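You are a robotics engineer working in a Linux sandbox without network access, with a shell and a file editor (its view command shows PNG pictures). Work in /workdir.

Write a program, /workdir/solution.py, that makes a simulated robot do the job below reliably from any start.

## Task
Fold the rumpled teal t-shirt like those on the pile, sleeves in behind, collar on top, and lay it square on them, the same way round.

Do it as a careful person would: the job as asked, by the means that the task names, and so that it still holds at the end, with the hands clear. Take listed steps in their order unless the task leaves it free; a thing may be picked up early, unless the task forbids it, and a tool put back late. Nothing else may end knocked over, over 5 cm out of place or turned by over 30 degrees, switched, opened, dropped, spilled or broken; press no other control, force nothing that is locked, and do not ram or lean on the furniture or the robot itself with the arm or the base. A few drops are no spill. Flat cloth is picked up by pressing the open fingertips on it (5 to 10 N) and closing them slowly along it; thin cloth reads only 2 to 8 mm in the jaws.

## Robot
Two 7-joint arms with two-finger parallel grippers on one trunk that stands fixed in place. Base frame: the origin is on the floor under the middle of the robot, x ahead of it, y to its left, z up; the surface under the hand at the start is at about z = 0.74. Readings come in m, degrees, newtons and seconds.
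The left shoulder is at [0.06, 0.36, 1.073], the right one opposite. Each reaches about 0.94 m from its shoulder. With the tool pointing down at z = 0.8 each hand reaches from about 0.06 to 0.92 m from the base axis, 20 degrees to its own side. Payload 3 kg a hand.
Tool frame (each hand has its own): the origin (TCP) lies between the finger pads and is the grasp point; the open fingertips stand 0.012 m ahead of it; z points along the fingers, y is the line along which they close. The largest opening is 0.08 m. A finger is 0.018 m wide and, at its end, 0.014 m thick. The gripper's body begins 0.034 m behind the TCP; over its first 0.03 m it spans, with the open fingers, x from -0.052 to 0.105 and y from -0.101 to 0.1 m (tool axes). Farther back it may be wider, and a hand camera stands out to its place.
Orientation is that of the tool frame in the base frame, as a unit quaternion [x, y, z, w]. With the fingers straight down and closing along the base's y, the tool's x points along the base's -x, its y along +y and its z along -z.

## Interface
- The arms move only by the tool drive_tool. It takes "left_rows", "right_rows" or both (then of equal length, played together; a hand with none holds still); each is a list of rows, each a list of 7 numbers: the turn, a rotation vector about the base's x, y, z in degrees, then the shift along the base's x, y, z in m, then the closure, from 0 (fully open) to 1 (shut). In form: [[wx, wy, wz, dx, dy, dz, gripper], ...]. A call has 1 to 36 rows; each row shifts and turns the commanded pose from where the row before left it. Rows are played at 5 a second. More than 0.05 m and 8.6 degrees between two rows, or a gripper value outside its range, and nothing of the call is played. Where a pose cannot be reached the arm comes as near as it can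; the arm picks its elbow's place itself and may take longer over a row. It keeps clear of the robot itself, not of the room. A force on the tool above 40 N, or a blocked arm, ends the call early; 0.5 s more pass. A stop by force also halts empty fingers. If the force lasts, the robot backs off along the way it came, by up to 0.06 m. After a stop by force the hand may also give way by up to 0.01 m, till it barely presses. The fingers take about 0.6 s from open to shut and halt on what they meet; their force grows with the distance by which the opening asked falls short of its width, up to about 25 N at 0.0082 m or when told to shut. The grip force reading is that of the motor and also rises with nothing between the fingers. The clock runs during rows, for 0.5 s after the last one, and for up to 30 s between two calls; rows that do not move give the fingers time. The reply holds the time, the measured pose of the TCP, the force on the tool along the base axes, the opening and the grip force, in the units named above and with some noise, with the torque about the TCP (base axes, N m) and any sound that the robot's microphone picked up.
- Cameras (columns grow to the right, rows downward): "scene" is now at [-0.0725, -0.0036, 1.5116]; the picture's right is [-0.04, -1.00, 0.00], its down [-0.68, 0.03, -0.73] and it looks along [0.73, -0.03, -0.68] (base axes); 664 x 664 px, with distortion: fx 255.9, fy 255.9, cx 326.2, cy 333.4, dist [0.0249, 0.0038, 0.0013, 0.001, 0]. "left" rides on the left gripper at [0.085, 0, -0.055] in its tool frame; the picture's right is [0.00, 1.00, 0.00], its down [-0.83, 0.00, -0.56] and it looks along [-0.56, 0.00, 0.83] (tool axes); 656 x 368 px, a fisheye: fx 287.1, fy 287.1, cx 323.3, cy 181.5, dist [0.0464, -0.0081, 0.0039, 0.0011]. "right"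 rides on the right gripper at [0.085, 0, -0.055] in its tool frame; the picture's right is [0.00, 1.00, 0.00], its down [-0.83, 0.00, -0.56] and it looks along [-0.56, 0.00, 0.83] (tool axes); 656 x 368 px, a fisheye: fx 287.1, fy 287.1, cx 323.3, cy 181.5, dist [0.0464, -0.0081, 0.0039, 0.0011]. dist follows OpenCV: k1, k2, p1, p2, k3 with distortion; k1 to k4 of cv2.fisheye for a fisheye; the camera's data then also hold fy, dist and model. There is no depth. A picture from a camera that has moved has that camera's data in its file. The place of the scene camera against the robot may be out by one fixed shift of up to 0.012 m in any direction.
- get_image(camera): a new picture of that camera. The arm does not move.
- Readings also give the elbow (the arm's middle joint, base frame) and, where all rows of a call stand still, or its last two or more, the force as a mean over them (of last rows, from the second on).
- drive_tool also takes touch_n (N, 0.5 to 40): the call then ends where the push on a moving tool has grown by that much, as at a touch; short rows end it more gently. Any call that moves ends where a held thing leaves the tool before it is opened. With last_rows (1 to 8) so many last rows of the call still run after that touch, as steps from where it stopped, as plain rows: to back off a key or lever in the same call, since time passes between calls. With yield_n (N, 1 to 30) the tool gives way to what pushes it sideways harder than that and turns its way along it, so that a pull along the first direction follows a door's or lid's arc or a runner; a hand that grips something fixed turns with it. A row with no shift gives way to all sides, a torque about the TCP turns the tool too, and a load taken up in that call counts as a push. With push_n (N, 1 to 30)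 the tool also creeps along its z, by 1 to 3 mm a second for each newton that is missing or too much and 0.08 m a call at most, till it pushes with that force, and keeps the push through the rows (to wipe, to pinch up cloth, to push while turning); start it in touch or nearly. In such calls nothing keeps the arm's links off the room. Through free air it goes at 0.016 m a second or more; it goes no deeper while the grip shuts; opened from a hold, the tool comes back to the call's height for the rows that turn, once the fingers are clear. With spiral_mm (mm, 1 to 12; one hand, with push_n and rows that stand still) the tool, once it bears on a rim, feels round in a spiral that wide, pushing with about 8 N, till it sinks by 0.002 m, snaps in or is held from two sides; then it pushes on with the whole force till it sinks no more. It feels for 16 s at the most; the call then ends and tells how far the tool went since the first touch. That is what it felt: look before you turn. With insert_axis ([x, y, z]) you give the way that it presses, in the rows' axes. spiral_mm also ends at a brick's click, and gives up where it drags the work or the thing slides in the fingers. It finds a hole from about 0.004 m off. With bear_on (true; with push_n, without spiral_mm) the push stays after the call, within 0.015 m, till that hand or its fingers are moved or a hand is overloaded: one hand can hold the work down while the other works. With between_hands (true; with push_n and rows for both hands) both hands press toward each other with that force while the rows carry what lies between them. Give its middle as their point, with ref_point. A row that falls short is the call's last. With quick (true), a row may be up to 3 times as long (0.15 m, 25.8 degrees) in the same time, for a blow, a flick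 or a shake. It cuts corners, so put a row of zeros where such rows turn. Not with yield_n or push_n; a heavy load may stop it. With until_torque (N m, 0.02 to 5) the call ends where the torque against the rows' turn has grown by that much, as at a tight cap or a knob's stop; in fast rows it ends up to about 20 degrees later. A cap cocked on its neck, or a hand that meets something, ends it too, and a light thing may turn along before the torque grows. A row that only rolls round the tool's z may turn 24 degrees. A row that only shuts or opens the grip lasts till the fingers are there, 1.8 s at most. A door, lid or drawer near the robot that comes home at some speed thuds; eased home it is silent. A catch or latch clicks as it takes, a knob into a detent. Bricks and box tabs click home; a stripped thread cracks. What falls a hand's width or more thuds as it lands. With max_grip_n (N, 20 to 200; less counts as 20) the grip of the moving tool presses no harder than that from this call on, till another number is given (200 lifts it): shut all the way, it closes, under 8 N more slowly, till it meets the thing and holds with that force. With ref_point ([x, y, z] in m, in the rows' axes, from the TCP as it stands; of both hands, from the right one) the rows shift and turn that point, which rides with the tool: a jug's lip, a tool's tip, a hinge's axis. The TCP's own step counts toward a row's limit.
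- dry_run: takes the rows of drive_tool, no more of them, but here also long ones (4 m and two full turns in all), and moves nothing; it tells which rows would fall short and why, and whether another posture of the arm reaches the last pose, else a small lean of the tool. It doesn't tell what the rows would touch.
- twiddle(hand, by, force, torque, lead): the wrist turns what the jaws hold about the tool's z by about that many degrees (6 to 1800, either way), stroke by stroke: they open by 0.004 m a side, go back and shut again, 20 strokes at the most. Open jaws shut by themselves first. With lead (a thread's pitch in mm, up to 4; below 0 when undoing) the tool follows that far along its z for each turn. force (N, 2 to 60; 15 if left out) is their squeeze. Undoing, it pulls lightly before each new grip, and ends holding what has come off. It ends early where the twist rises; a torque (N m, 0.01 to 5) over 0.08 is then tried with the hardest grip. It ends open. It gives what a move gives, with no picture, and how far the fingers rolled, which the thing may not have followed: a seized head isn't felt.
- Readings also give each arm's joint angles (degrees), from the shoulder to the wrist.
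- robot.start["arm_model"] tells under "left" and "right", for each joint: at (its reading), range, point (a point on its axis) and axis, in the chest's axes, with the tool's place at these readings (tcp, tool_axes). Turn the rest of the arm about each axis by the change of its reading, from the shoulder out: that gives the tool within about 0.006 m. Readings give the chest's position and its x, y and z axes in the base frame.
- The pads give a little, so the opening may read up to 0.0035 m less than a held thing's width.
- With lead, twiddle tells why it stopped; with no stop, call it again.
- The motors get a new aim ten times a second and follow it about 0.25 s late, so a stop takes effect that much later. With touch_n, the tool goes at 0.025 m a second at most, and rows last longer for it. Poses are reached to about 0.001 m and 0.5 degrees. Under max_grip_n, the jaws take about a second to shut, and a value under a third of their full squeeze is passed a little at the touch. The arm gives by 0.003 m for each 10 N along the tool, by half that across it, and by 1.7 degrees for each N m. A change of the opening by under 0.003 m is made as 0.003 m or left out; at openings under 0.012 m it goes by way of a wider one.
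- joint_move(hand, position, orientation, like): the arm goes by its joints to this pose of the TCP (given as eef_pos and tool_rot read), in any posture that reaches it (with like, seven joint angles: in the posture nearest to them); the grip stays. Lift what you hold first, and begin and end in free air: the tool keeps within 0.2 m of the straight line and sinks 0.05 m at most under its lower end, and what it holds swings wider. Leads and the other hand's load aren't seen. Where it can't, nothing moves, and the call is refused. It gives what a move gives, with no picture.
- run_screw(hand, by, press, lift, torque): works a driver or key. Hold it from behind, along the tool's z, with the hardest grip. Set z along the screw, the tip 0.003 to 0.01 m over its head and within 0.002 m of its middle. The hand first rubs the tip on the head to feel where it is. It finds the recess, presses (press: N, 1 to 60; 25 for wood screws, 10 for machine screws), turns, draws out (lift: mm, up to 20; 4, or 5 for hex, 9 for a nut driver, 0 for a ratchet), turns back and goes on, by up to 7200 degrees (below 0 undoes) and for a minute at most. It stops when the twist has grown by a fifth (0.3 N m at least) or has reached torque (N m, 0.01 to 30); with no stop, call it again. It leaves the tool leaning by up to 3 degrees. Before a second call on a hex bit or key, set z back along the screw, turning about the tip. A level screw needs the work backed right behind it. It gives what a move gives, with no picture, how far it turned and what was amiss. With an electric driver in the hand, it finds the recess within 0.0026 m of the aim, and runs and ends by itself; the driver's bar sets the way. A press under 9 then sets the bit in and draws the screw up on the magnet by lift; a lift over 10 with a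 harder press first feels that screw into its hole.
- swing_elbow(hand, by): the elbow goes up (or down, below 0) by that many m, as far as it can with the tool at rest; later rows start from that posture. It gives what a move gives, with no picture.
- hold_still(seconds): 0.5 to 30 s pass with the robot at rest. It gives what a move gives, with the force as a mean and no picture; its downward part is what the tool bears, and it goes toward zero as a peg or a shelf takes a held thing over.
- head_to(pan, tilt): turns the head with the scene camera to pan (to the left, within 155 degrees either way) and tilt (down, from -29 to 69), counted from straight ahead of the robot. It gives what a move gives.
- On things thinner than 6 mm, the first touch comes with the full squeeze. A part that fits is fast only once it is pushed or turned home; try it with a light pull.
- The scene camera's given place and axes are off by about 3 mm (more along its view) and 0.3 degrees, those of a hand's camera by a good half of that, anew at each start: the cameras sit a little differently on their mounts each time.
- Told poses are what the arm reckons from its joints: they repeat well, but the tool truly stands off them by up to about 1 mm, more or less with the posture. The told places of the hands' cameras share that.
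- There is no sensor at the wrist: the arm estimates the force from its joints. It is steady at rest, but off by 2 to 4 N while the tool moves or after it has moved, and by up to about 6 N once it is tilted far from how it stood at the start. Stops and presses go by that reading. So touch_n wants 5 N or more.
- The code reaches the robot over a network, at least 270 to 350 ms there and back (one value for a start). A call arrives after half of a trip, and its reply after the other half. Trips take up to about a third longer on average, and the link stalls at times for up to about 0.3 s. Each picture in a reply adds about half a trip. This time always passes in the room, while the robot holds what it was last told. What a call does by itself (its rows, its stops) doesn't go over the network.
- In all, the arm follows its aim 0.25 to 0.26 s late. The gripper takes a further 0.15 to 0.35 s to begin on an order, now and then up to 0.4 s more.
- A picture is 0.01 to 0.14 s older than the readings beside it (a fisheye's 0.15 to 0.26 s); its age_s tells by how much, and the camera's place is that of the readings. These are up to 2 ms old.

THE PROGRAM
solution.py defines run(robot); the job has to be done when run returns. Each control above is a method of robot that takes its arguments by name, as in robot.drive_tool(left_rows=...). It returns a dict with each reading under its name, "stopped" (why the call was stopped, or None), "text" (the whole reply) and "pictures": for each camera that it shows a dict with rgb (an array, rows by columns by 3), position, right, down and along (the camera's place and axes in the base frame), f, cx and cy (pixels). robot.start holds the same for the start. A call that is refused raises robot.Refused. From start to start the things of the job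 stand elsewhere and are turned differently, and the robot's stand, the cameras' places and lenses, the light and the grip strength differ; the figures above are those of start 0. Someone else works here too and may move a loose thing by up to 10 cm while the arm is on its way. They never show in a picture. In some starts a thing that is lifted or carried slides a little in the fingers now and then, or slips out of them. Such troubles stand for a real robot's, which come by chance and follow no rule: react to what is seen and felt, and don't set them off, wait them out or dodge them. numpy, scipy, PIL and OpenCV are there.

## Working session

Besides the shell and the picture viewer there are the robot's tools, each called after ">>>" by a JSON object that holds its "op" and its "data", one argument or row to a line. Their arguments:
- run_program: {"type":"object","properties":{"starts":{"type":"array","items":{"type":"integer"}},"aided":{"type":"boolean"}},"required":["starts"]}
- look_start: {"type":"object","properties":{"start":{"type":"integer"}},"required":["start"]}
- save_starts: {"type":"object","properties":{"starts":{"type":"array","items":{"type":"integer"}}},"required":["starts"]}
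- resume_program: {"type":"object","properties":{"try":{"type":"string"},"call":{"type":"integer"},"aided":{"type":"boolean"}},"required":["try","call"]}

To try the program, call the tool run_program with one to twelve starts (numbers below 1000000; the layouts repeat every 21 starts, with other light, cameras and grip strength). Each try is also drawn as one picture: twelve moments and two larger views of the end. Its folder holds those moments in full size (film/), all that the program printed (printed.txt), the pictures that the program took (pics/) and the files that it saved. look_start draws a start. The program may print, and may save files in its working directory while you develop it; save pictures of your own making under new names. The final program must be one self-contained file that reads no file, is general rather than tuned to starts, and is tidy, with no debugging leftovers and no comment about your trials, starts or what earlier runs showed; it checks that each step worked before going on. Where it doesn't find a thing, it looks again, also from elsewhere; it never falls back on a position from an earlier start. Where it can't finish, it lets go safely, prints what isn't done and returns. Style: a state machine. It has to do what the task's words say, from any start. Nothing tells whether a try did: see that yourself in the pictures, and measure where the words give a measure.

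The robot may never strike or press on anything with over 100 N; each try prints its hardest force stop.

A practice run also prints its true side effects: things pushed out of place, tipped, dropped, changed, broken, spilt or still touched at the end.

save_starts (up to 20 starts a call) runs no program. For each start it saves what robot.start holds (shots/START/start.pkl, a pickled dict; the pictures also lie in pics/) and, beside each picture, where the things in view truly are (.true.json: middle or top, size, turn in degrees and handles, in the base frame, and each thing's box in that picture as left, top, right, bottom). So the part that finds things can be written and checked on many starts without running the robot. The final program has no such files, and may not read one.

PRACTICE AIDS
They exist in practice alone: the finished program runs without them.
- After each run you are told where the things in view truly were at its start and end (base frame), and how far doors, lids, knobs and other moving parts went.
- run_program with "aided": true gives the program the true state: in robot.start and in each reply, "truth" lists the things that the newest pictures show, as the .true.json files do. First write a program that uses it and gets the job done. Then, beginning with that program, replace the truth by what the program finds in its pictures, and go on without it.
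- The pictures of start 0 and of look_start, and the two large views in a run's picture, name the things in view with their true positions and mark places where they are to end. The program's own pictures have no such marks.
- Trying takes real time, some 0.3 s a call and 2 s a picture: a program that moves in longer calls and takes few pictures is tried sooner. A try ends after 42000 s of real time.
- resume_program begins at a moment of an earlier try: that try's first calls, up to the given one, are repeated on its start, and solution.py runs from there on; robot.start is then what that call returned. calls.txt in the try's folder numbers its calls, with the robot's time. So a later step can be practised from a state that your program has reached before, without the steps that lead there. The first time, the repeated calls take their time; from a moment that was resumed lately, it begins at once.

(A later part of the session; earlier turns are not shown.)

```bash
cd /workdir/dev; cat src/a_base.py src/c_arms.py; cat src/z_dev.py lanes.py vary.py build.sh
```

```text
"""Fold a rumpled t-shirt like those on the pile and lay it square on them."""
import cv2
import numpy as np
from scipy import ndimage
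from scipy.spatial.transform import Rotation

TABLE_Z = 0.74
HANDS = ('left', 'right')
SIDE = {'left': 1, 'right': -1}
OTHER = {'left': 'right', 'right': 'left'}

# Half of a flat t-shirt: (out from the middle line, down from the neck), in m.
NAPE = np.array([0.0, 0.012])
NECK = np.array([0.053, 0.0])
SHOULDER = np.array([0.141, 0.043])
CUFF_TOP = np.array([0.251, 0.119])
CUFF_LOW = np.array([0.194, 0.195])
ARMPIT = np.array([0.157, 0.182])
HEM = np.array([0.157, 0.434])
HALF_SHIRT = np.array([NAPE, NECK, SHOULDER, CUFF_TOP, CUFF_LOW, ARMPIT, HEM, [0.0, HEM[1]]])
SEAM_LENGTH = HEM[1] - ARMPIT[1]


def unit(degrees):
    a = np.radians(degrees)
    return np.stack([np.cos(a), np.sin(a)], -1)


def bearing(v):
    return float(np.degrees(np.arctan2(v[1], v[0])))


def wrap(degrees):
    return (degrees + 180) % 360 - 180


def length(v):
    return float(np.linalg.norm(v))


def towards(start, end):
    return (end - start) / max(length(end - start), 1e-9)


def left_of(v):
    return np.stack([-v[..., 1], v[..., 0]], -1)


# ---------------------------------------------------------------- moving
#
# A pose is [x, y, z, yaw, lean x, lean y, opening]: the tool points down, is turned by yaw
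# (0: camera toward the robot) and leans so that the fingers point along the lean (degrees).

XY, Z, YAW, LEAN, OPENING = slice(0, 2), 2, 3, slice(4, 6), 6
WIDE_OPEN = 0.08
THINNEST = 0.0008
TOUCH_Z = TABLE_Z + 0.015
POINT_DOWN = Rotation.from_quat([0, 1, 0, 0])
FULL_STRETCH = 0.703


class Interrupted(Exception):
    """A move did not go as planned."""


def pose(xy, z, yaw, lean=(0, 0), opening=0.0):
    return np.array([*xy, z, yaw, *lean, opening], float)


def changed(old, shift=(0, 0), up=0.0, turn=0.0, opening=None):
    new = old + [*shift, up, turn, 0, 0, 0]
    if opening is not None:
        new[OPENING] = opening
    return new


def leaning(lean):
    return Rotation.from_rotvec([lean[1], -lean[0], 0], degrees=True)


def rotation(p):
    return leaning(p[LEAN]) * Rotation.from_euler('z', p[YAW], degrees=True) * POINT_DOWN


def shoulder(hand):
    return np.array([0.06, 0.36 * SIDE[hand], 1.073])


def heading(hand, xy):
    return bearing(xy - shoulder(hand)[XY])


def fingers_axis(p):
    tilt = np.radians(length(p[LEAN]))
    return np.append(np.sin(tilt) * towards(0, p[LEAN]), -np.cos(tilt))


def wrist(p):
    return p[:3] - 0.207 * fingers_axis(p)


def stretch(hand, p):
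    """Distance from the shoulder to the end of the forearm in this pose."""
    axis, span = fingers_axis(p), wrist(p) - shoulder(hand)
    return np.hypot(span @ axis, length(span - (span @ axis) * axis) - 0.088)


def reaching(hand, xy, z, yaw, lean=(0, 0), opening=0.0):
    """A pose that leans farther outward as far as the reach needs. Open fingertips stay level with each other."""
    outward = unit(heading(hand, np.asarray(xy)))
    if opening:
        outward = unit(yaw) * np.sign(unit(yaw) @ outward)
    options = [pose(xy, z, yaw, lean + tilt * outward, opening) for tilt in range(0, 56, 2)]
    return min(options, key=lambda p: max(stretch(hand, p), FULL_STRETCH - 0.008))


def clearance(poses):
    """How far each wrist keeps from the other arm, seen from above; 0 where the arms cross."""
    gaps, beyond = [], []
    for hand in HANDS:
        own, base, other = wrist(poses[hand])[XY], shoulder(OTHER[hand])[XY], wrist(poses[OTHER[hand]])[XY]
        arm = towards(base, other)
        beside = SIDE[hand] * (own - base) @ left_of(arm)
        gaps.append(abs(beside) if (own - other) @ arm < 0 else length(own - other))
        beyond.append(beside < 0)
    return 0.0 if all(beyond) else min(gaps)


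def rows_along(track):
    return [[*map(float, (rotation(b) * rotation(a).inv()).as_rotvec(degrees=True)), *map(float, b[:3] - a[:3]),
             float(np.clip(1 - b[OPENING] / WIDE_OPEN, 0, 1))] for a, b in zip(track, track[1:])]


class Linkage:
    """The joints of one arm, to foresee where its elbow will go."""

    def __init__(self, model, chest):
        self.rest, self.limits = np.radians(model['at']), np.radians(model['range']).T
        self.points, self.axes = np.add(model['point'], chest), np.array(model['axis'])
        self.tcp, self.tool = np.add(model['tcp'], chest), Rotation.from_matrix(np.transpose(model['tool_axes']))

    def approach(self, postures, p):
        """One least step of each posture toward a pose, with the elbows and the misses before it."""
        turn, shift = Rotation.identity(len(postures)), np.zeros((len(postures), 3))
        points, axes = [], []
        for point, axis, angles in zip(self.points, self.axes, (postures - self.rest).T):
            points.append(turn.apply(point) + shift)
            axes.append(turn.apply(axis))
            step = Rotation.from_rotvec(axes[-1] * angles[:, None])
            turn, shift = step * turn, step.apply(shift - points[-1]) + points[-1]
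        tcp = turn.apply(self.tcp) + shift
        effects = np.stack([np.hstack([np.cross(a, tcp - q), 0.3 * a]) for a, q in zip(axes, points)], -1)
        error = np.hstack([p[:3] - tcp, 0.3 * (rotation(p) * (turn * self.tool).inv()).as_rotvec()])
        weights = np.linalg.solve(effects @ effects.transpose(0, 2, 1) + 1e-4 * np.eye(6), error[..., None])
        steps = (effects * weights).sum(1)
        steps /= np.maximum(np.abs(steps).max(1, keepdims=True) / 0.4, 1)
        return np.clip(postures + steps, *self.limits), points[3], np.linalg.norm(error, axis=1)

    def follow(self, postures, track):
        """For each posture: the elbow's places along a track, and the worst strain by misses, limits and jerks."""
        elbows, strains = [], []
        for p in track:
            before = postures
            for _ in range(3):
                postures, elbow, miss = self.approach(postures, p)
            room = np.minimum(postures - self.limits[0], self.limits[1] - postures).min(1)
            jerk = np.abs(postures - before).max(1)
            elbows.append(elbow)
            strains.append(30 * miss + 12 * np.maximum(0.15 - room, 0) + 4 * np.maximum(jerk - 0.25, 0))
        return np.array(elbows), np.max(strains, 0)


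class Arms:
    """Both arms, driven from pose to pose."""

    def __init__(self, robot):
        self.robot, self.reading = robot, robot.start
        self.links = {hand: Linkage(robot.start['arm_model'][hand], robot.start['chest position']) for hand in HANDS}
        self.elbow_limit = {'left': 0.39, 'right': 0.55}
        self.aim = {}
        for hand in HANDS:
            self.aim[hand] = pose((0, 0), 0, 0, opening=self.reading[hand + '_grip_width'])
            self.aim[hand] = self.measured(hand)

    def measured(self, hand):
        turned = Rotation.from_quat(self.reading[hand + '_tool_rot'])
        axis = turned.apply([0, 0, 1])
        lean = np.degrees(np.arccos(np.clip(-axis[2], -1, 1))) * towards(0, axis[XY])
        yaw = bearing((leaning(lean).inv() * turned).apply([-1, 0, 0]))
        aim, position = self.aim[hand], self.reading[hand + '_eef_pos']
        return pose(position[:2], position[2], aim[YAW] + wrap(yaw - aim[YAW]), lean, aim[OPENING])

    def holds(self, hand, least=THINNEST):
        return self.aim[hand][OPENING] == 0 and self.reading[hand + '_grip_width'] > least

    def holding(self):
        return [hand for hand in HANDS if self.holds(hand)]

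    def plan(self, legs):
        """The poses of each hand, row by row. A leg maps hands to poses, and 'step' to m a row."""
        tracks = {hand: [self.aim[hand]] for hand in HANDS if any(hand in leg for leg in legs)}
        for leg in legs:
            moves = {hand: leg.get(hand, track[-1]) - track[-1] for hand, track in tracks.items()}
            count = max(max(length(move[:3]) / leg.get('step', 0.049), length(move[3:6]) / 8.4)
                        for move in moves.values())
            count = max(leg.get('rows', 1), int(np.ceil(count - 1e-6)))
            for hand, track in tracks.items():
                track.extend(track[-1] + np.outer(np.arange(1, count + 1) / count, moves[hand]))
        return tracks

    def play(self, tracks, **options):
        """Drives along the tracks and returns why that was stopped, or None."""
        for first in range(0, len(next(iter(tracks.values()))) - 1, 36):
            rows = {}
            for hand, track in tracks.items():
                part = track[first:first + 37]
                rows[hand + '_rows'] = rows_along(part)
                self.aim[hand] = changed(part[-1], opening=round(part[-1][OPENING], 4))
            self.reading = self.robot.drive_tool(**rows, **options)
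            if self.reading['stopped']:
                self.aim.update({hand: self.measured(hand) for hand in tracks})
                return self.reading['stopped']
        return None

    def can_reach(self, *legs):
        """Whether the arms could go through these legs without falling short or meeting each other."""
        tracks = self.plan(legs)
        count = len(next(iter(tracks.values())))
        picks = np.unique(np.linspace(0, count - 1, 25).round().astype(int))
        rows = {hand + '_rows': rows_along([track[i] for i in picks]) for hand, track in tracks.items()}
        return 'every row is in reach' in self.robot.dry_run(**rows)['text']

    def arrange_elbows(self, *legs, tight=False):
        """Swings the elbows, with the tools at rest in free air, so that they stay tucked in along these legs."""
        for hand, track in self.plan(legs).items():
            aim, inward = self.aim[hand], np.arange(-20, 71, 10)
            turn, roll = SIDE[hand] * heading(hand, aim[XY]), SIDE[hand] * aim[YAW]
            guesses = np.outer(inward, [0.65, 0, -1, 0, 0.6, 0, 0]) + [-turn, 30, 0, 100, 0, 60, roll - turn]
            postures = np.radians([self.reading[hand + '_joint angles'], *guesses])
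            for _ in range(10):
                postures = self.links[hand].approach(postures, aim)[0]
            elbows, strains = self.links[hand].follow(postures, track)
            spread = (SIDE[hand] * elbows[..., 1] + np.clip(0.5 * (elbows[..., 0] - 0.15), 0, 0.06)).max(0)
            excess = np.maximum(spread - (0 if tight else self.elbow_limit[hand]), 0)
            costs = 100 * excess + strains + np.abs(postures[:, 2])
            best = np.argmin(costs)
            if costs[best] < costs[0] - 0.5 and aim[Z] > TABLE_Z + 0.08:
                self.take_posture(hand, postures[best])

    def take_posture(self, hand, posture):
        aim = self.aim[hand]
        try:
            self.reading = self.robot.joint_move(hand=hand, position=aim[:3].tolist(), like=np.degrees(posture).tolist(),
                                                 orientation=rotation(aim).as_quat().tolist())
        except self.robot.Refused:
            return
        if self.reading['stopped']:
            self.aim[hand] = self.measured(hand)
            raise Interrupted(self.reading['stopped'])

    def travel(self, *legs):
        """Moves through free air with the elbows tucked in."""
        self.arrange_elbows(*legs)
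        self.move(*legs)

    def move(self, *legs):
        """Moves leg by leg and makes sure that the hands arrive and keep what they hold."""
        tracks = self.plan(legs)
        carrying = [hand for hand in self.holding() if hand not in tracks or tracks[hand][-1][OPENING] < 1e-6]
        stopped = self.play(tracks)
        if stopped:
            raise Interrupted(stopped)
        for hand in tracks:
            aim, actual = self.aim[hand], self.measured(hand)
            miss = length(aim[:3] - actual[:3])
            if miss > 0.006 or length(aim[3:6] - actual[3:6]) > 3:
                self.aim[hand] = actual
            if miss > 0.025:
                raise Interrupted(f'the {hand} hand fell short by {miss:.3f} m')
        if not all(self.holds(hand) for hand in carrying):
            raise Interrupted('the cloth slipped out of the fingers')

    def pinch(self, hands, floor=TOUCH_Z, least=THINNEST):
        """Presses the open fingertips on the cloth below them, shuts them along it and tells if they hold enough."""
        for hand in hands:
            down = changed(self.aim[hand], up=floor - 0.008 - self.aim[hand][Z])
            self.play(self.plan([{hand: down, 'step': 0.005}]), touch_n=6)
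        pressed = {hand: changed(self.aim[hand], up=-0.0015, turn=0.2, opening=0.75 * self.aim[hand][OPENING])
                   for hand in hands}
        shut = {hand: changed(pressed[hand], turn=0.6, opening=0) for hand in hands}
        rested = {hand: changed(shut[hand], turn=-0.8) for hand in hands}
        self.play(self.plan([pressed, {**shut, 'rows': 3}, {**rested, 'rows': 2}]))
        return all(self.holds(hand, least) for hand in hands)

    def releasing(self, poses, opening=0.03, shift=(0, 0)):
        """Legs that open the fingers at these poses and lift them clear of the cloth."""
        opened = {hand: changed(p, turn=0.6, opening=opening) for hand, p in poses.items()}
        return [{**opened, 'rows': 2},
                {**{hand: changed(p, shift, up=0.003) for hand, p in opened.items()}, 'rows': 2},
                {hand: changed(p, shift, up=0.06) for hand, p in opened.items()} | {'step': 0.03}]




# ======================= dev hooks
import json, time, traceback
LOG = open('log.txt', 'w')
def fmt(x):
    if isinstance(x, (float, np.floating)): return '%.4g' % x
    if isinstance(x, np.ndarray): return str(np.round(x, 3).tolist()).replace(' ', '')
    if isinstance(x, (list, tuple)): return '(' + ' '.join(map(fmt, x)) + ')'
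    return str(x)
def log(*a): print(*map(fmt, a), file=LOG, flush=True)
class Proxy:
    def __init__(s, r):
        s.r = r; s.start = r.start; s.Refused = r.Refused; s.n = 0; s.t0 = time.time(); s.tag = ''; s.last = r.start
    def __getattr__(s, name):
        def call(**kw):
            R = getattr(s.r, name)(**kw); s.n += 1
            if name == 'get_image':
                t = R.get('truth') or []; t = t['things'] if isinstance(t, dict) else t
                c = kw['camera']; p = R['pictures'][c]; nm = 'p%03d_%s_%s' % (s.n, s.tag, c)
                cv2.imwrite(nm + '.png', np.ascontiguousarray(p['rgb'][..., ::-1]))
                json.dump({**{k: (v.tolist() if hasattr(v, 'tolist') else v) for k, v in p.items() if k != 'rgb'},
                           'truth': [o for o in t if 'shirt' in o['name']], 'hands': {h: list(map(float, s.last[h + '_eef_pos'])) for h in HANDS}}, open(nm + '.json', 'w'))
                log('   c%d pic %s' % (s.n, nm), [o['lies_open'] for o in t if 'lies_open' in o])
            elif name == 'dry_run':
                if 'every row is in reach' not in R['text']: log('dry c%d' % s.n, R['text'][:220])
            elif 'time' in R:
                s.last = R
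                log('   c%d t=%.1f r=%.0f' % (s.n, R['time'], time.time() - s.t0), ' '.join('%s%s F%s w%.1f' % (h[0], fmt(np.array(R[h + '_eef_pos'])), fmt(np.round(R[h + '_ft_force']).astype(int)), 1000 * R[h + '_grip_width']) for h in HANDS), 'q', ' '.join(fmt(np.round(R[h + '_joint angles']).astype(int)[[2, 4, 5, 6]]) for h in HANDS), 'ey %.2f' % R['left_elbow'][1], name[:5] if name != 'drive_tool' else '',
                    'TOUCH' if 'changed by as much' in (R['stopped'] or '') else (R['stopped'] or '')[:200], R['text'].split('time:')[0][:250].replace('\n', ' ') if 'short' in R['text'] else '')
            return R
        return call
class DevJob(Job):
    def note(s, *w):
        log(*w)
        if w[0] == 'state': s.robot.tag = w[1] if w[1] != 'inspect' else s.stage.replace(' ', '')
        if w[0] in PICS:
            s.robot.tag = w[0]
            for c in PICS[w[0]]: s.picture(c)
    def within(s, *m):
        log('within', super().within(*m), [round(float(np.abs(a).max() / b), 2) for a, b in m])
        return super().within(*[(a, b * (SLACK if len(m) != 5 or s.stage != 'one side' else 1)) for a, b in m])
    def clear_pile(s):
        return super().clear_pile() if CLEAR else s.conclude('cap')
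    def choose(s):
        t = s.arms.reading['time']; nxt = super().choose()
        if nxt and nxt.__name__ in ('take_tip', 'take_side') and t > LOOSE_LIMIT: log('CAP'); return None
        return nxt
LOOSE_LIMIT = 180; SLACK = 2.5; CLEAR = False
PICS = {"hang": ["scene"], "lifted": ["scene"], "over": ["scene"]}
def run(robot):
    vary(lane(robot))
    try: DevJob(Proxy(robot)).run()
    except Exception: log(traceback.format_exc()); print('CRASH')
LANES={(0.51, 0.32, 1.01, 0.55, -0.14, 1.06): 0, (0.43, 0.31, 1.07, 0.5, -0.17, 1.0): 1, (0.59, 0.24, 1.08, 0.65, -0.24, 1.08): 2, (0.54, 0.36, 1.05, 0.51, -0.13, 1.03): 3, (0.45, 0.25, 1.03, 0.6, -0.12, 1.05): 4, (0.57, 0.37, 1.04, 0.55, -0.13, 1.02): 5, (0.5, 0.35, 1.05, 0.64, -0.11, 1.07): 6, (0.58, 0.26, 1.07, 0.57, -0.22, 1.05): 7, (0.64, 0.25, 1.02, 0.56, -0.23, 1.02): 8, (0.6, 0.34, 1.08, 0.53, -0.26, 1.09): 9, (0.49, 0.17, 1.08, 0.65, -0.22, 1.03): 10, (0.47, 0.24, 1.02, 0.66, -0.21, 1.05): 11, (0.47, 0.25, 1.05, 0.62, -0.14, 1.04): 12, (0.57, 0.26, 1.06, 0.62, -0.2, 1.0): 13, (0.47, 0.27, 1.04, 0.62, -0.23, 1.0): 14, (0.52, 0.23, 1.07, 0.59, -0.24, 1.03): 15, (0.48, 0.25, 1.1, 0.5, -0.18, 1.09): 16, (0.56, 0.21, 1.01, 0.53, -0.27, 1.08): 17, (0.49, 0.29, 1.04, 0.64, -0.13, 1.01): 18, (0.52, 0.39, 1.09, 0.52, -0.09, 1.0): 19, (0.51, 0.25, 1.08, 0.56, -0.15, 1.07): 20, (0.48, 0.21, 1.07, 0.59, -0.2, 1.08): 21, (0.5, 0.29, 1.03, 0.66, -0.22, 1.04): 22, (0.61, 0.34, 1.0, 0.57, -0.24, 1.04): 42}
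def lane(robot):
    v=np.array(list(robot.start['left_eef_pos'])+list(robot.start['right_eef_pos']))
    return min(LANES.items(),key=lambda kv:np.linalg.norm(np.array(kv[0])-v))[1]
def vary(k):
    G = globals()
    V = dict(TIME_LIMIT=400, HALF_ARCH=(0.15, 0.12)[k % 2], HEM_OPENING=(0.035, 0.035, 0.05)[k % 3],
             PACKET_OPENING=(0.06, 0.072)[k // 2 % 2], PACKET_LEAN=(8, 8, 0)[k // 4])
    G.update(V); log('lane', k, V)
cd /workdir/dev; cat src/a_base.py src/b_vision.py src/c_arms.py src/d_job.py src/z_dev.py lanes.py vary.py > ../solution.py
```

```bash
cd /workdir/dev; cat src/b_vision.py
```

```text
# ---------------------------------------------------------------- seeing

CELL = 0.002
GRID_CORNER = np.array([1.15, 0.80])
GRID = GRID_CORNER - CELL * np.moveaxis(np.indices((400, 650)), 0, -1)


def to_cells(points):
    return (GRID_CORNER - np.asarray(points)) / CELL


def project(picture, points):
    """Pixels at which points of the base frame show in a picture."""
    rays = points - np.asarray(picture['position'])
    x, y, z = (rays @ np.asarray(picture[axis]) for axis in ('right', 'down', 'along'))
    k = picture['dist']
    if picture['model'] == 'fisheye':
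        r = np.hypot(x, y) + 1e-12
        a = np.arctan2(r, z)
        scale = a * (1 + a**2 * (k[0] + a**2 * (k[1] + a**2 * (k[2] + a**2 * k[3])))) / r
        u, v = x * scale, y * scale
    else:
        x, y = x / np.maximum(z, 1e-3), y / np.maximum(z, 1e-3)
        r2 = x * x + y * y
        scale = 1 + r2 * (k[0] + r2 * (k[1] + r2 * k[4]))
        u = x * scale + 2 * k[2] * x * y + k[3] * (r2 + 2 * x * x)
        v = y * scale + k[2] * (r2 + 2 * y * y) + 2 * k[3] * x * y
    return np.stack([picture['cx'] + picture['f'] * u, picture['cy'] + picture['fy'] * v], -1)


class TopView:
    """A picture redrawn as seen from above, true to scale at height z."""

    def __init__(self, picture, z):
        self.z, self.eye = z, np.asarray(picture['position'])
        pixels = project(picture, np.dstack([GRID, np.full(GRID.shape[:2], z)])).astype(np.float32)
        rgb = cv2.remap(np.ascontiguousarray(picture['rgb']), pixels, None, cv2.INTER_LINEAR)
        self.rgb = cv2.GaussianBlur(rgb, (0, 0), 0.8).astype(np.float32)
        r, g, b = np.moveaxis(self.rgb, -1, 0)
        self.teal = (r < 0.7 * np.minimum(g, b) - 4) & (b > 0.7 * g) & (g > 0.7 * b)
        self.orange = (r > 1.2 * g + 10) & (r > 1.4 * b)

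    def shadow(self, corners, top):
        """The cells that an upright box with this footprint hides."""
        lid = self.eye[:2] + (corners - self.eye[:2]) * (self.eye[2] - self.z) / (self.eye[2] - top)
        cells = np.round(to_cells(np.vstack([corners, lid]))[:, ::-1]).astype(np.int32)
        return cv2.fillConvexPoly(np.zeros(self.teal.shape, np.uint8), cv2.convexHull(cells), 1) > 0

    def print_near(self, guess, radius):
        """The middle of the orange print that lies nearest to a guess, or None."""
        labels, count = ndimage.label(ndimage.binary_dilation(self.orange, iterations=4))
        marks = [GRID[(labels == i + 1) & self.orange] for i in range(count)]
        middles = [mark.mean(0) for mark in marks if 2e-4 < len(mark) * CELL**2 < 3e-3]
        return min((m for m in middles if length(m - guess) < radius), key=lambda m: length(m - guess), default=None)

    def cloths(self, allowed=True):
        """The teal patches of some size, the largest first."""
        labels, _ = ndimage.label(ndimage.binary_opening(self.teal & allowed))
        sizes = np.bincount(labels.ravel())[1:] * CELL**2
        return [Shape(ndimage.binary_fill_holes(labels == i + 1), self)
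                for i in np.argsort(-sizes) if sizes[i] > 0.008]


class Shape:
    """The silhouette of a piece of cloth on the table."""

    def __init__(self, mask, view):
        self.mask, self.view = mask, view
        self.points = GRID[mask]
        self.centre = self.points.mean(0)
        self.area = len(self.points) * CELL**2
        contour = max(cv2.findContours(mask.astype(np.uint8), cv2.RETR_EXTERNAL, cv2.CHAIN_APPROX_NONE)[0], key=len)
        self.outline = GRID[contour[:, 0, 1], contour[:, 0, 0]]
        inside, outside = (cv2.distanceTransform(m.astype(np.uint8), cv2.DIST_L2, 5) for m in (mask, ~mask))
        self.depths = CELL * np.where(mask, inside - 0.5, 0.5 - outside)
        self.shows_print = (mask & view.orange).sum() * CELL**2 > 1e-4

    def depth(self, points, order=1):
        """How far points lie inside the outline; negative outside."""
        return ndimage.map_coordinates(self.depths, np.moveaxis(to_cells(points), -1, 0), order=order, mode='nearest')

    def around(self, point, radius):
        return self.points[np.linalg.norm(self.points - point, axis=1) < radius]

    def farthest_from(self, point):
        return self.outline[np.argmax(np.linalg.norm(self.outline - point, axis=1))]

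    def corner(self, guess, outward, radius=0.03):
        """The point of the outline near a guess that stands out most in a direction."""
        gaps = np.linalg.norm(self.outline - guess, axis=1)
        near = self.outline[gaps < max(radius, gaps.min() + CELL)]
        height = near @ outward
        return near[height > height.max() - CELL].mean(0)

    def inward(self, tip):
        return towards(tip, self.around(tip, 0.04).mean(0))


class Frame:
    """Where a flat shirt lies: its neck, the way down to its hem and the way out to one side."""

    def __init__(self, origin, down, out):
        self.origin, self.down, self.out = origin, down, out

    def to_table(self, points):
        return self.origin + np.asarray(points) @ np.array([self.out, self.down])

    def to_shirt(self, points):
        return (points - self.origin) @ np.array([self.out, self.down]).T


class Pattern:
    """A stretch of the flat shirt's outline, to be found in a silhouette."""

    def __init__(self, corners):
        whole = np.vstack([HALF_SHIRT, HALF_SHIRT[::-1] * [-1, 1]]).astype(np.float32)
        probes = []
        for a, b in zip(corners, corners[1:]):
            across = 0.008 * left_of(towards(a, b))
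            for p in np.linspace(a, b, round(length(b - a) / 0.012), endpoint=False):
                probes += [p - across, p, p + across]
        self.probes = np.array(probes)
        self.depths = np.array([cv2.pointPolygonTest(whole, tuple(p), True) for p in self.probes])

    def misfits(self, shape, poses, mirror, order=1):
        """Mean miss in m for each pose: where the cuff's top lies, and the bearing of the hem."""
        down = unit(poses[:, 2])[:, None]
        local = self.probes - CUFF_TOP
        points = poses[:, None, :2] + local[:, :1] * mirror * left_of(down) + local[:, 1:] * down
        return np.minimum(np.abs(shape.depth(points, order) - self.depths), 0.015).mean(1)

    def settle(self, shape, pose, mirror):
        steps = np.moveaxis(np.indices((3, 3, 3)), 0, -1).reshape(-1, 3) - 1
        for size in [4] * 4 + [2] * 4 + [1] * 4 + [0.5] * 3:
            poses = pose + steps * size * np.array([0.001, 0.001, 0.5])
            misfits = self.misfits(shape, poses, mirror)
            pose = poses[np.argmin(misfits)]
        down = unit(pose[2])
        out = mirror * left_of(down)
        return misfits.min(), Frame(pose[:2] - CUFF_TOP[0] * out - CUFF_TOP[1] * down, down, out)

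    def search(self, shape):
        """The best (misfit, frame) of each handedness at several places, the best first."""
        tips = shape.outline[::4]
        turns = np.arange(0, 360, 6)
        poses = np.column_stack([np.repeat(tips, len(turns), 0), np.tile(turns, len(tips))])
        found = []
        for mirror in (1, -1):
            misfits = self.misfits(shape, poses, mirror, order=0)
            for _ in range(6):
                best = poses[np.argmin(misfits)]
                found.append(self.settle(shape, best, mirror))
                misfits[np.linalg.norm(poses[:, :2] - best[:2], axis=1) < 0.05] = np.inf
        return sorted(found, key=lambda fit: fit[0])

    def refit(self, shape, frame):
        pose = np.append(frame.to_table(CUFF_TOP), bearing(frame.down))
        return self.settle(shape, pose, np.sign(frame.out @ left_of(frame.down)))


SLEEVE = Pattern([SHOULDER, CUFF_TOP, CUFF_LOW, ARMPIT, ARMPIT + [0, 0.07]])
WHOLE_SIDE = Pattern([NECK * [-1, 1], *HALF_SHIRT])


class Side:
    """The top of a sleeve's cuff and the hem's corner below it; whole if none of the seam is tucked under."""

    def __init__(self, frame, cuff, hem):
        self.frame, self.cuff, self.hem = frame, cuff, hem
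        self.whole = length(hem - frame.to_table(ARMPIT)) > SEAM_LENGTH - 0.012


def end_of_seam(shape, frame):
    """Follows the outline down from an armpit to the hem's corner; None where there is none."""
    armpit = frame.to_table(ARMPIT)
    start = np.argmin(np.linalg.norm(shape.outline - armpit, axis=1))
    seams = [np.roll(shape.outline, -start, 0)[::way] for way in (1, -1)]
    seam = min(seams, key=lambda s: length(s[30] - (armpit + 0.06 * frame.down)))
    reach = np.linalg.norm(seam - armpit, axis=1)
    seam = seam[:min(200, np.argmax(np.append(reach, 1) > SEAM_LENGTH + 0.045))]
    first = np.argmax(reach > SEAM_LENGTH - 0.1)
    if not 0 < first < len(seam):
        return None
    down = towards(armpit, seam[first])
    out = left_of(down) * np.sign(left_of(down) @ frame.out)
    last = first + np.argmax(seam[first:] @ (down + out))
    bulge = np.abs((seam[:last] - armpit) @ left_of(towards(armpit, seam[last]))).max()
    return seam[last] if first < last < len(seam) - 5 and bulge < 0.03 and down @ frame.down > 0.8 else None


def find_sides(shape):
    """The sides of the shirt that show in its silhouette from the cuff to the hem."""
    seams = [(frame, end_of_seam(shape, frame)) for misfit, frame in SLEEVE.search(shape) if misfit < 0.0045]
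    return [Side(frame, shape.corner(frame.to_table(CUFF_TOP), frame.out, 0.015), hem)
            for frame, hem in seams if hem is not None]


def side_of_triangle(shape):
    """The side of a shirt that lies doubled along its diagonal: from the apex to the nearer end."""
    end = shape.farthest_from(shape.centre)
    ends = [end, shape.farthest_from(end)]
    apex = shape.outline[np.argmax(np.abs((shape.outline - end) @ left_of(towards(*ends))))]
    hem = min(ends, key=lambda point: length(point - apex))
    if shape.area < 0.07 or abs(length(hem - apex) - length(HEM - CUFF_TOP)) > 0.04:
        return []
    mirror = np.sign((apex - shape.centre) @ left_of(hem - apex))
    down = unit(bearing(hem - apex) + mirror * (bearing(HEM - CUFF_TOP) - 90))
    out = mirror * left_of(down)
    return [Side(Frame(apex - CUFF_TOP[0] * out - CUFF_TOP[1] * down, down, out), apex, hem)]


def edge_line(along, across, low, high, sign):
    """Straight line (slope, offset) through one long edge between low and high, and its waviness."""
    stations = np.arange(low, high, 0.01)
    edge = np.array([sign * (np.max(sign * across[np.abs(along - s) < 0.005], initial=-1) + CELL / 2)
                     for s in stations])
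    line = np.polyfit(stations, edge, 1)
    return line, np.abs(edge - np.polyval(line, stations)).max()


class Oblong:
    """A folded shirt as a rectangle; axis points from its foot to its head."""

    def __init__(self, shape, axis):
        for _ in range(3):
            along, across = ((shape.points - shape.centre) @ v for v in (axis, left_of(axis)))
            low, high = min(along.min() + 0.025, -0.01), max(along.max() - 0.035, 0.01)
            (left, wavy_l), (right, wavy_r) = (edge_line(along, across, low, high, sign) for sign in (1, -1))
            self.axis = axis
            axis = unit(bearing(axis) + np.degrees(np.arctan((left[0] + right[0]) / 2)))
        self.across = left_of(self.axis)
        self.widths = np.polyval(left - right, [low, high])
        self.width, self.wavy = self.widths.mean(), max(wavy_l, wavy_r)
        self.flare = np.degrees(np.arctan((left[0] - right[0]) / 2))
        middle = (left[1] + right[1]) / 2
        half = max(0.35 * self.width, 0.01)
        foot, _ = edge_line(across, along, middle - half, middle + half, -1)
        start = np.polyval(foot, middle)
        self.skew = np.degrees(np.arctan(foot[0]))
        self.length = along.max() + CELL / 2 - start
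        self.foot = shape.centre + middle * self.across + start * self.axis
        self.centre = self.foot + self.axis * self.length / 2
        self.notch = along.max() - along[np.abs(across - middle) < 0.01].max(initial=-1)
        self.fill = shape.area / (self.width * self.length)

    def corners(self, margin=0.0):
        a, b = (self.length / 2 + margin) * self.axis, (self.width / 2 + margin) * self.across
        return self.centre + np.array([a + b, a - b, -a - b, b - a])

    def local(self, points):
        """Points as (along, across) from the middle."""
        return (points - self.centre) @ np.array([self.axis, self.across]).T

    def overhang(self, points):
        """How far points lie beyond the edges; negative inside."""
        return (np.abs(self.local(points)) - np.array([self.length, self.widths.max()]) / 2).max(-1)


def as_folded_shirt(shape):
    """The oblong whose head is the side of a silhouette that has the neck's notch."""
    turn = cv2.minAreaRect(shape.outline.astype(np.float32))[2]
    return max((Oblong(shape, unit(turn + 90 * i)) for i in range(4)), key=lambda box: box.notch)


def find_stack(cloths):
    """The silhouette that is a neatly folded shirt with its print up, or None."""
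    for cloth in cloths:
        if cloth.shows_print and cloth.area > 0.02:
            box = as_folded_shirt(cloth)
            if box.wavy < 0.012 and box.fill > 0.88:
                return cloth
    return None


def print_height(pictures, guess):
    """The height at which two pictures from different places show a print at the same spot."""
    levels = (TABLE_Z, TABLE_Z + 0.06)
    spots = [[TopView(picture, z).print_near(guess, 0.12) for picture in pictures] for z in levels]
    if any(spot is None for pair in spots for spot in pair):
        return None
    low, high = (first - second for first, second in spots)
    return levels[0] + (levels[1] - levels[0]) * (low @ (low - high)) / length(low - high)**2


def find_mat(view, shirt):
    """The near and the right edge of the even surface on which the shirt lies."""
    ring = (shirt.depths < -0.01) & (shirt.depths > -0.04)
    blue = view.rgb[..., 2] / np.median(view.rgb[ring][:, 2])
    blue[ndimage.binary_dilation(view.teal | shirt.mask, iterations=4)] = np.nan
    row, column = to_cells(shirt.centre).astype(int)
    edges = []
    for band, start in ((blue[:, column - 90:column + 90], row), (blue[row - 40:row + 90].T, column)):
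        profile = np.ma.median(np.ma.masked_invalid(band[start:]), axis=1).filled(1)
        drop = profile[4:] / np.maximum(profile[:-4], 0.01)
        first = np.argmax(drop < 0.8)
        if drop[first] >= 0.8:
            return None
        edges.append(start + first + np.argmin(drop[first:first + 4]) + 2)
    return GRID_CORNER - CELL * np.array(edges)
```

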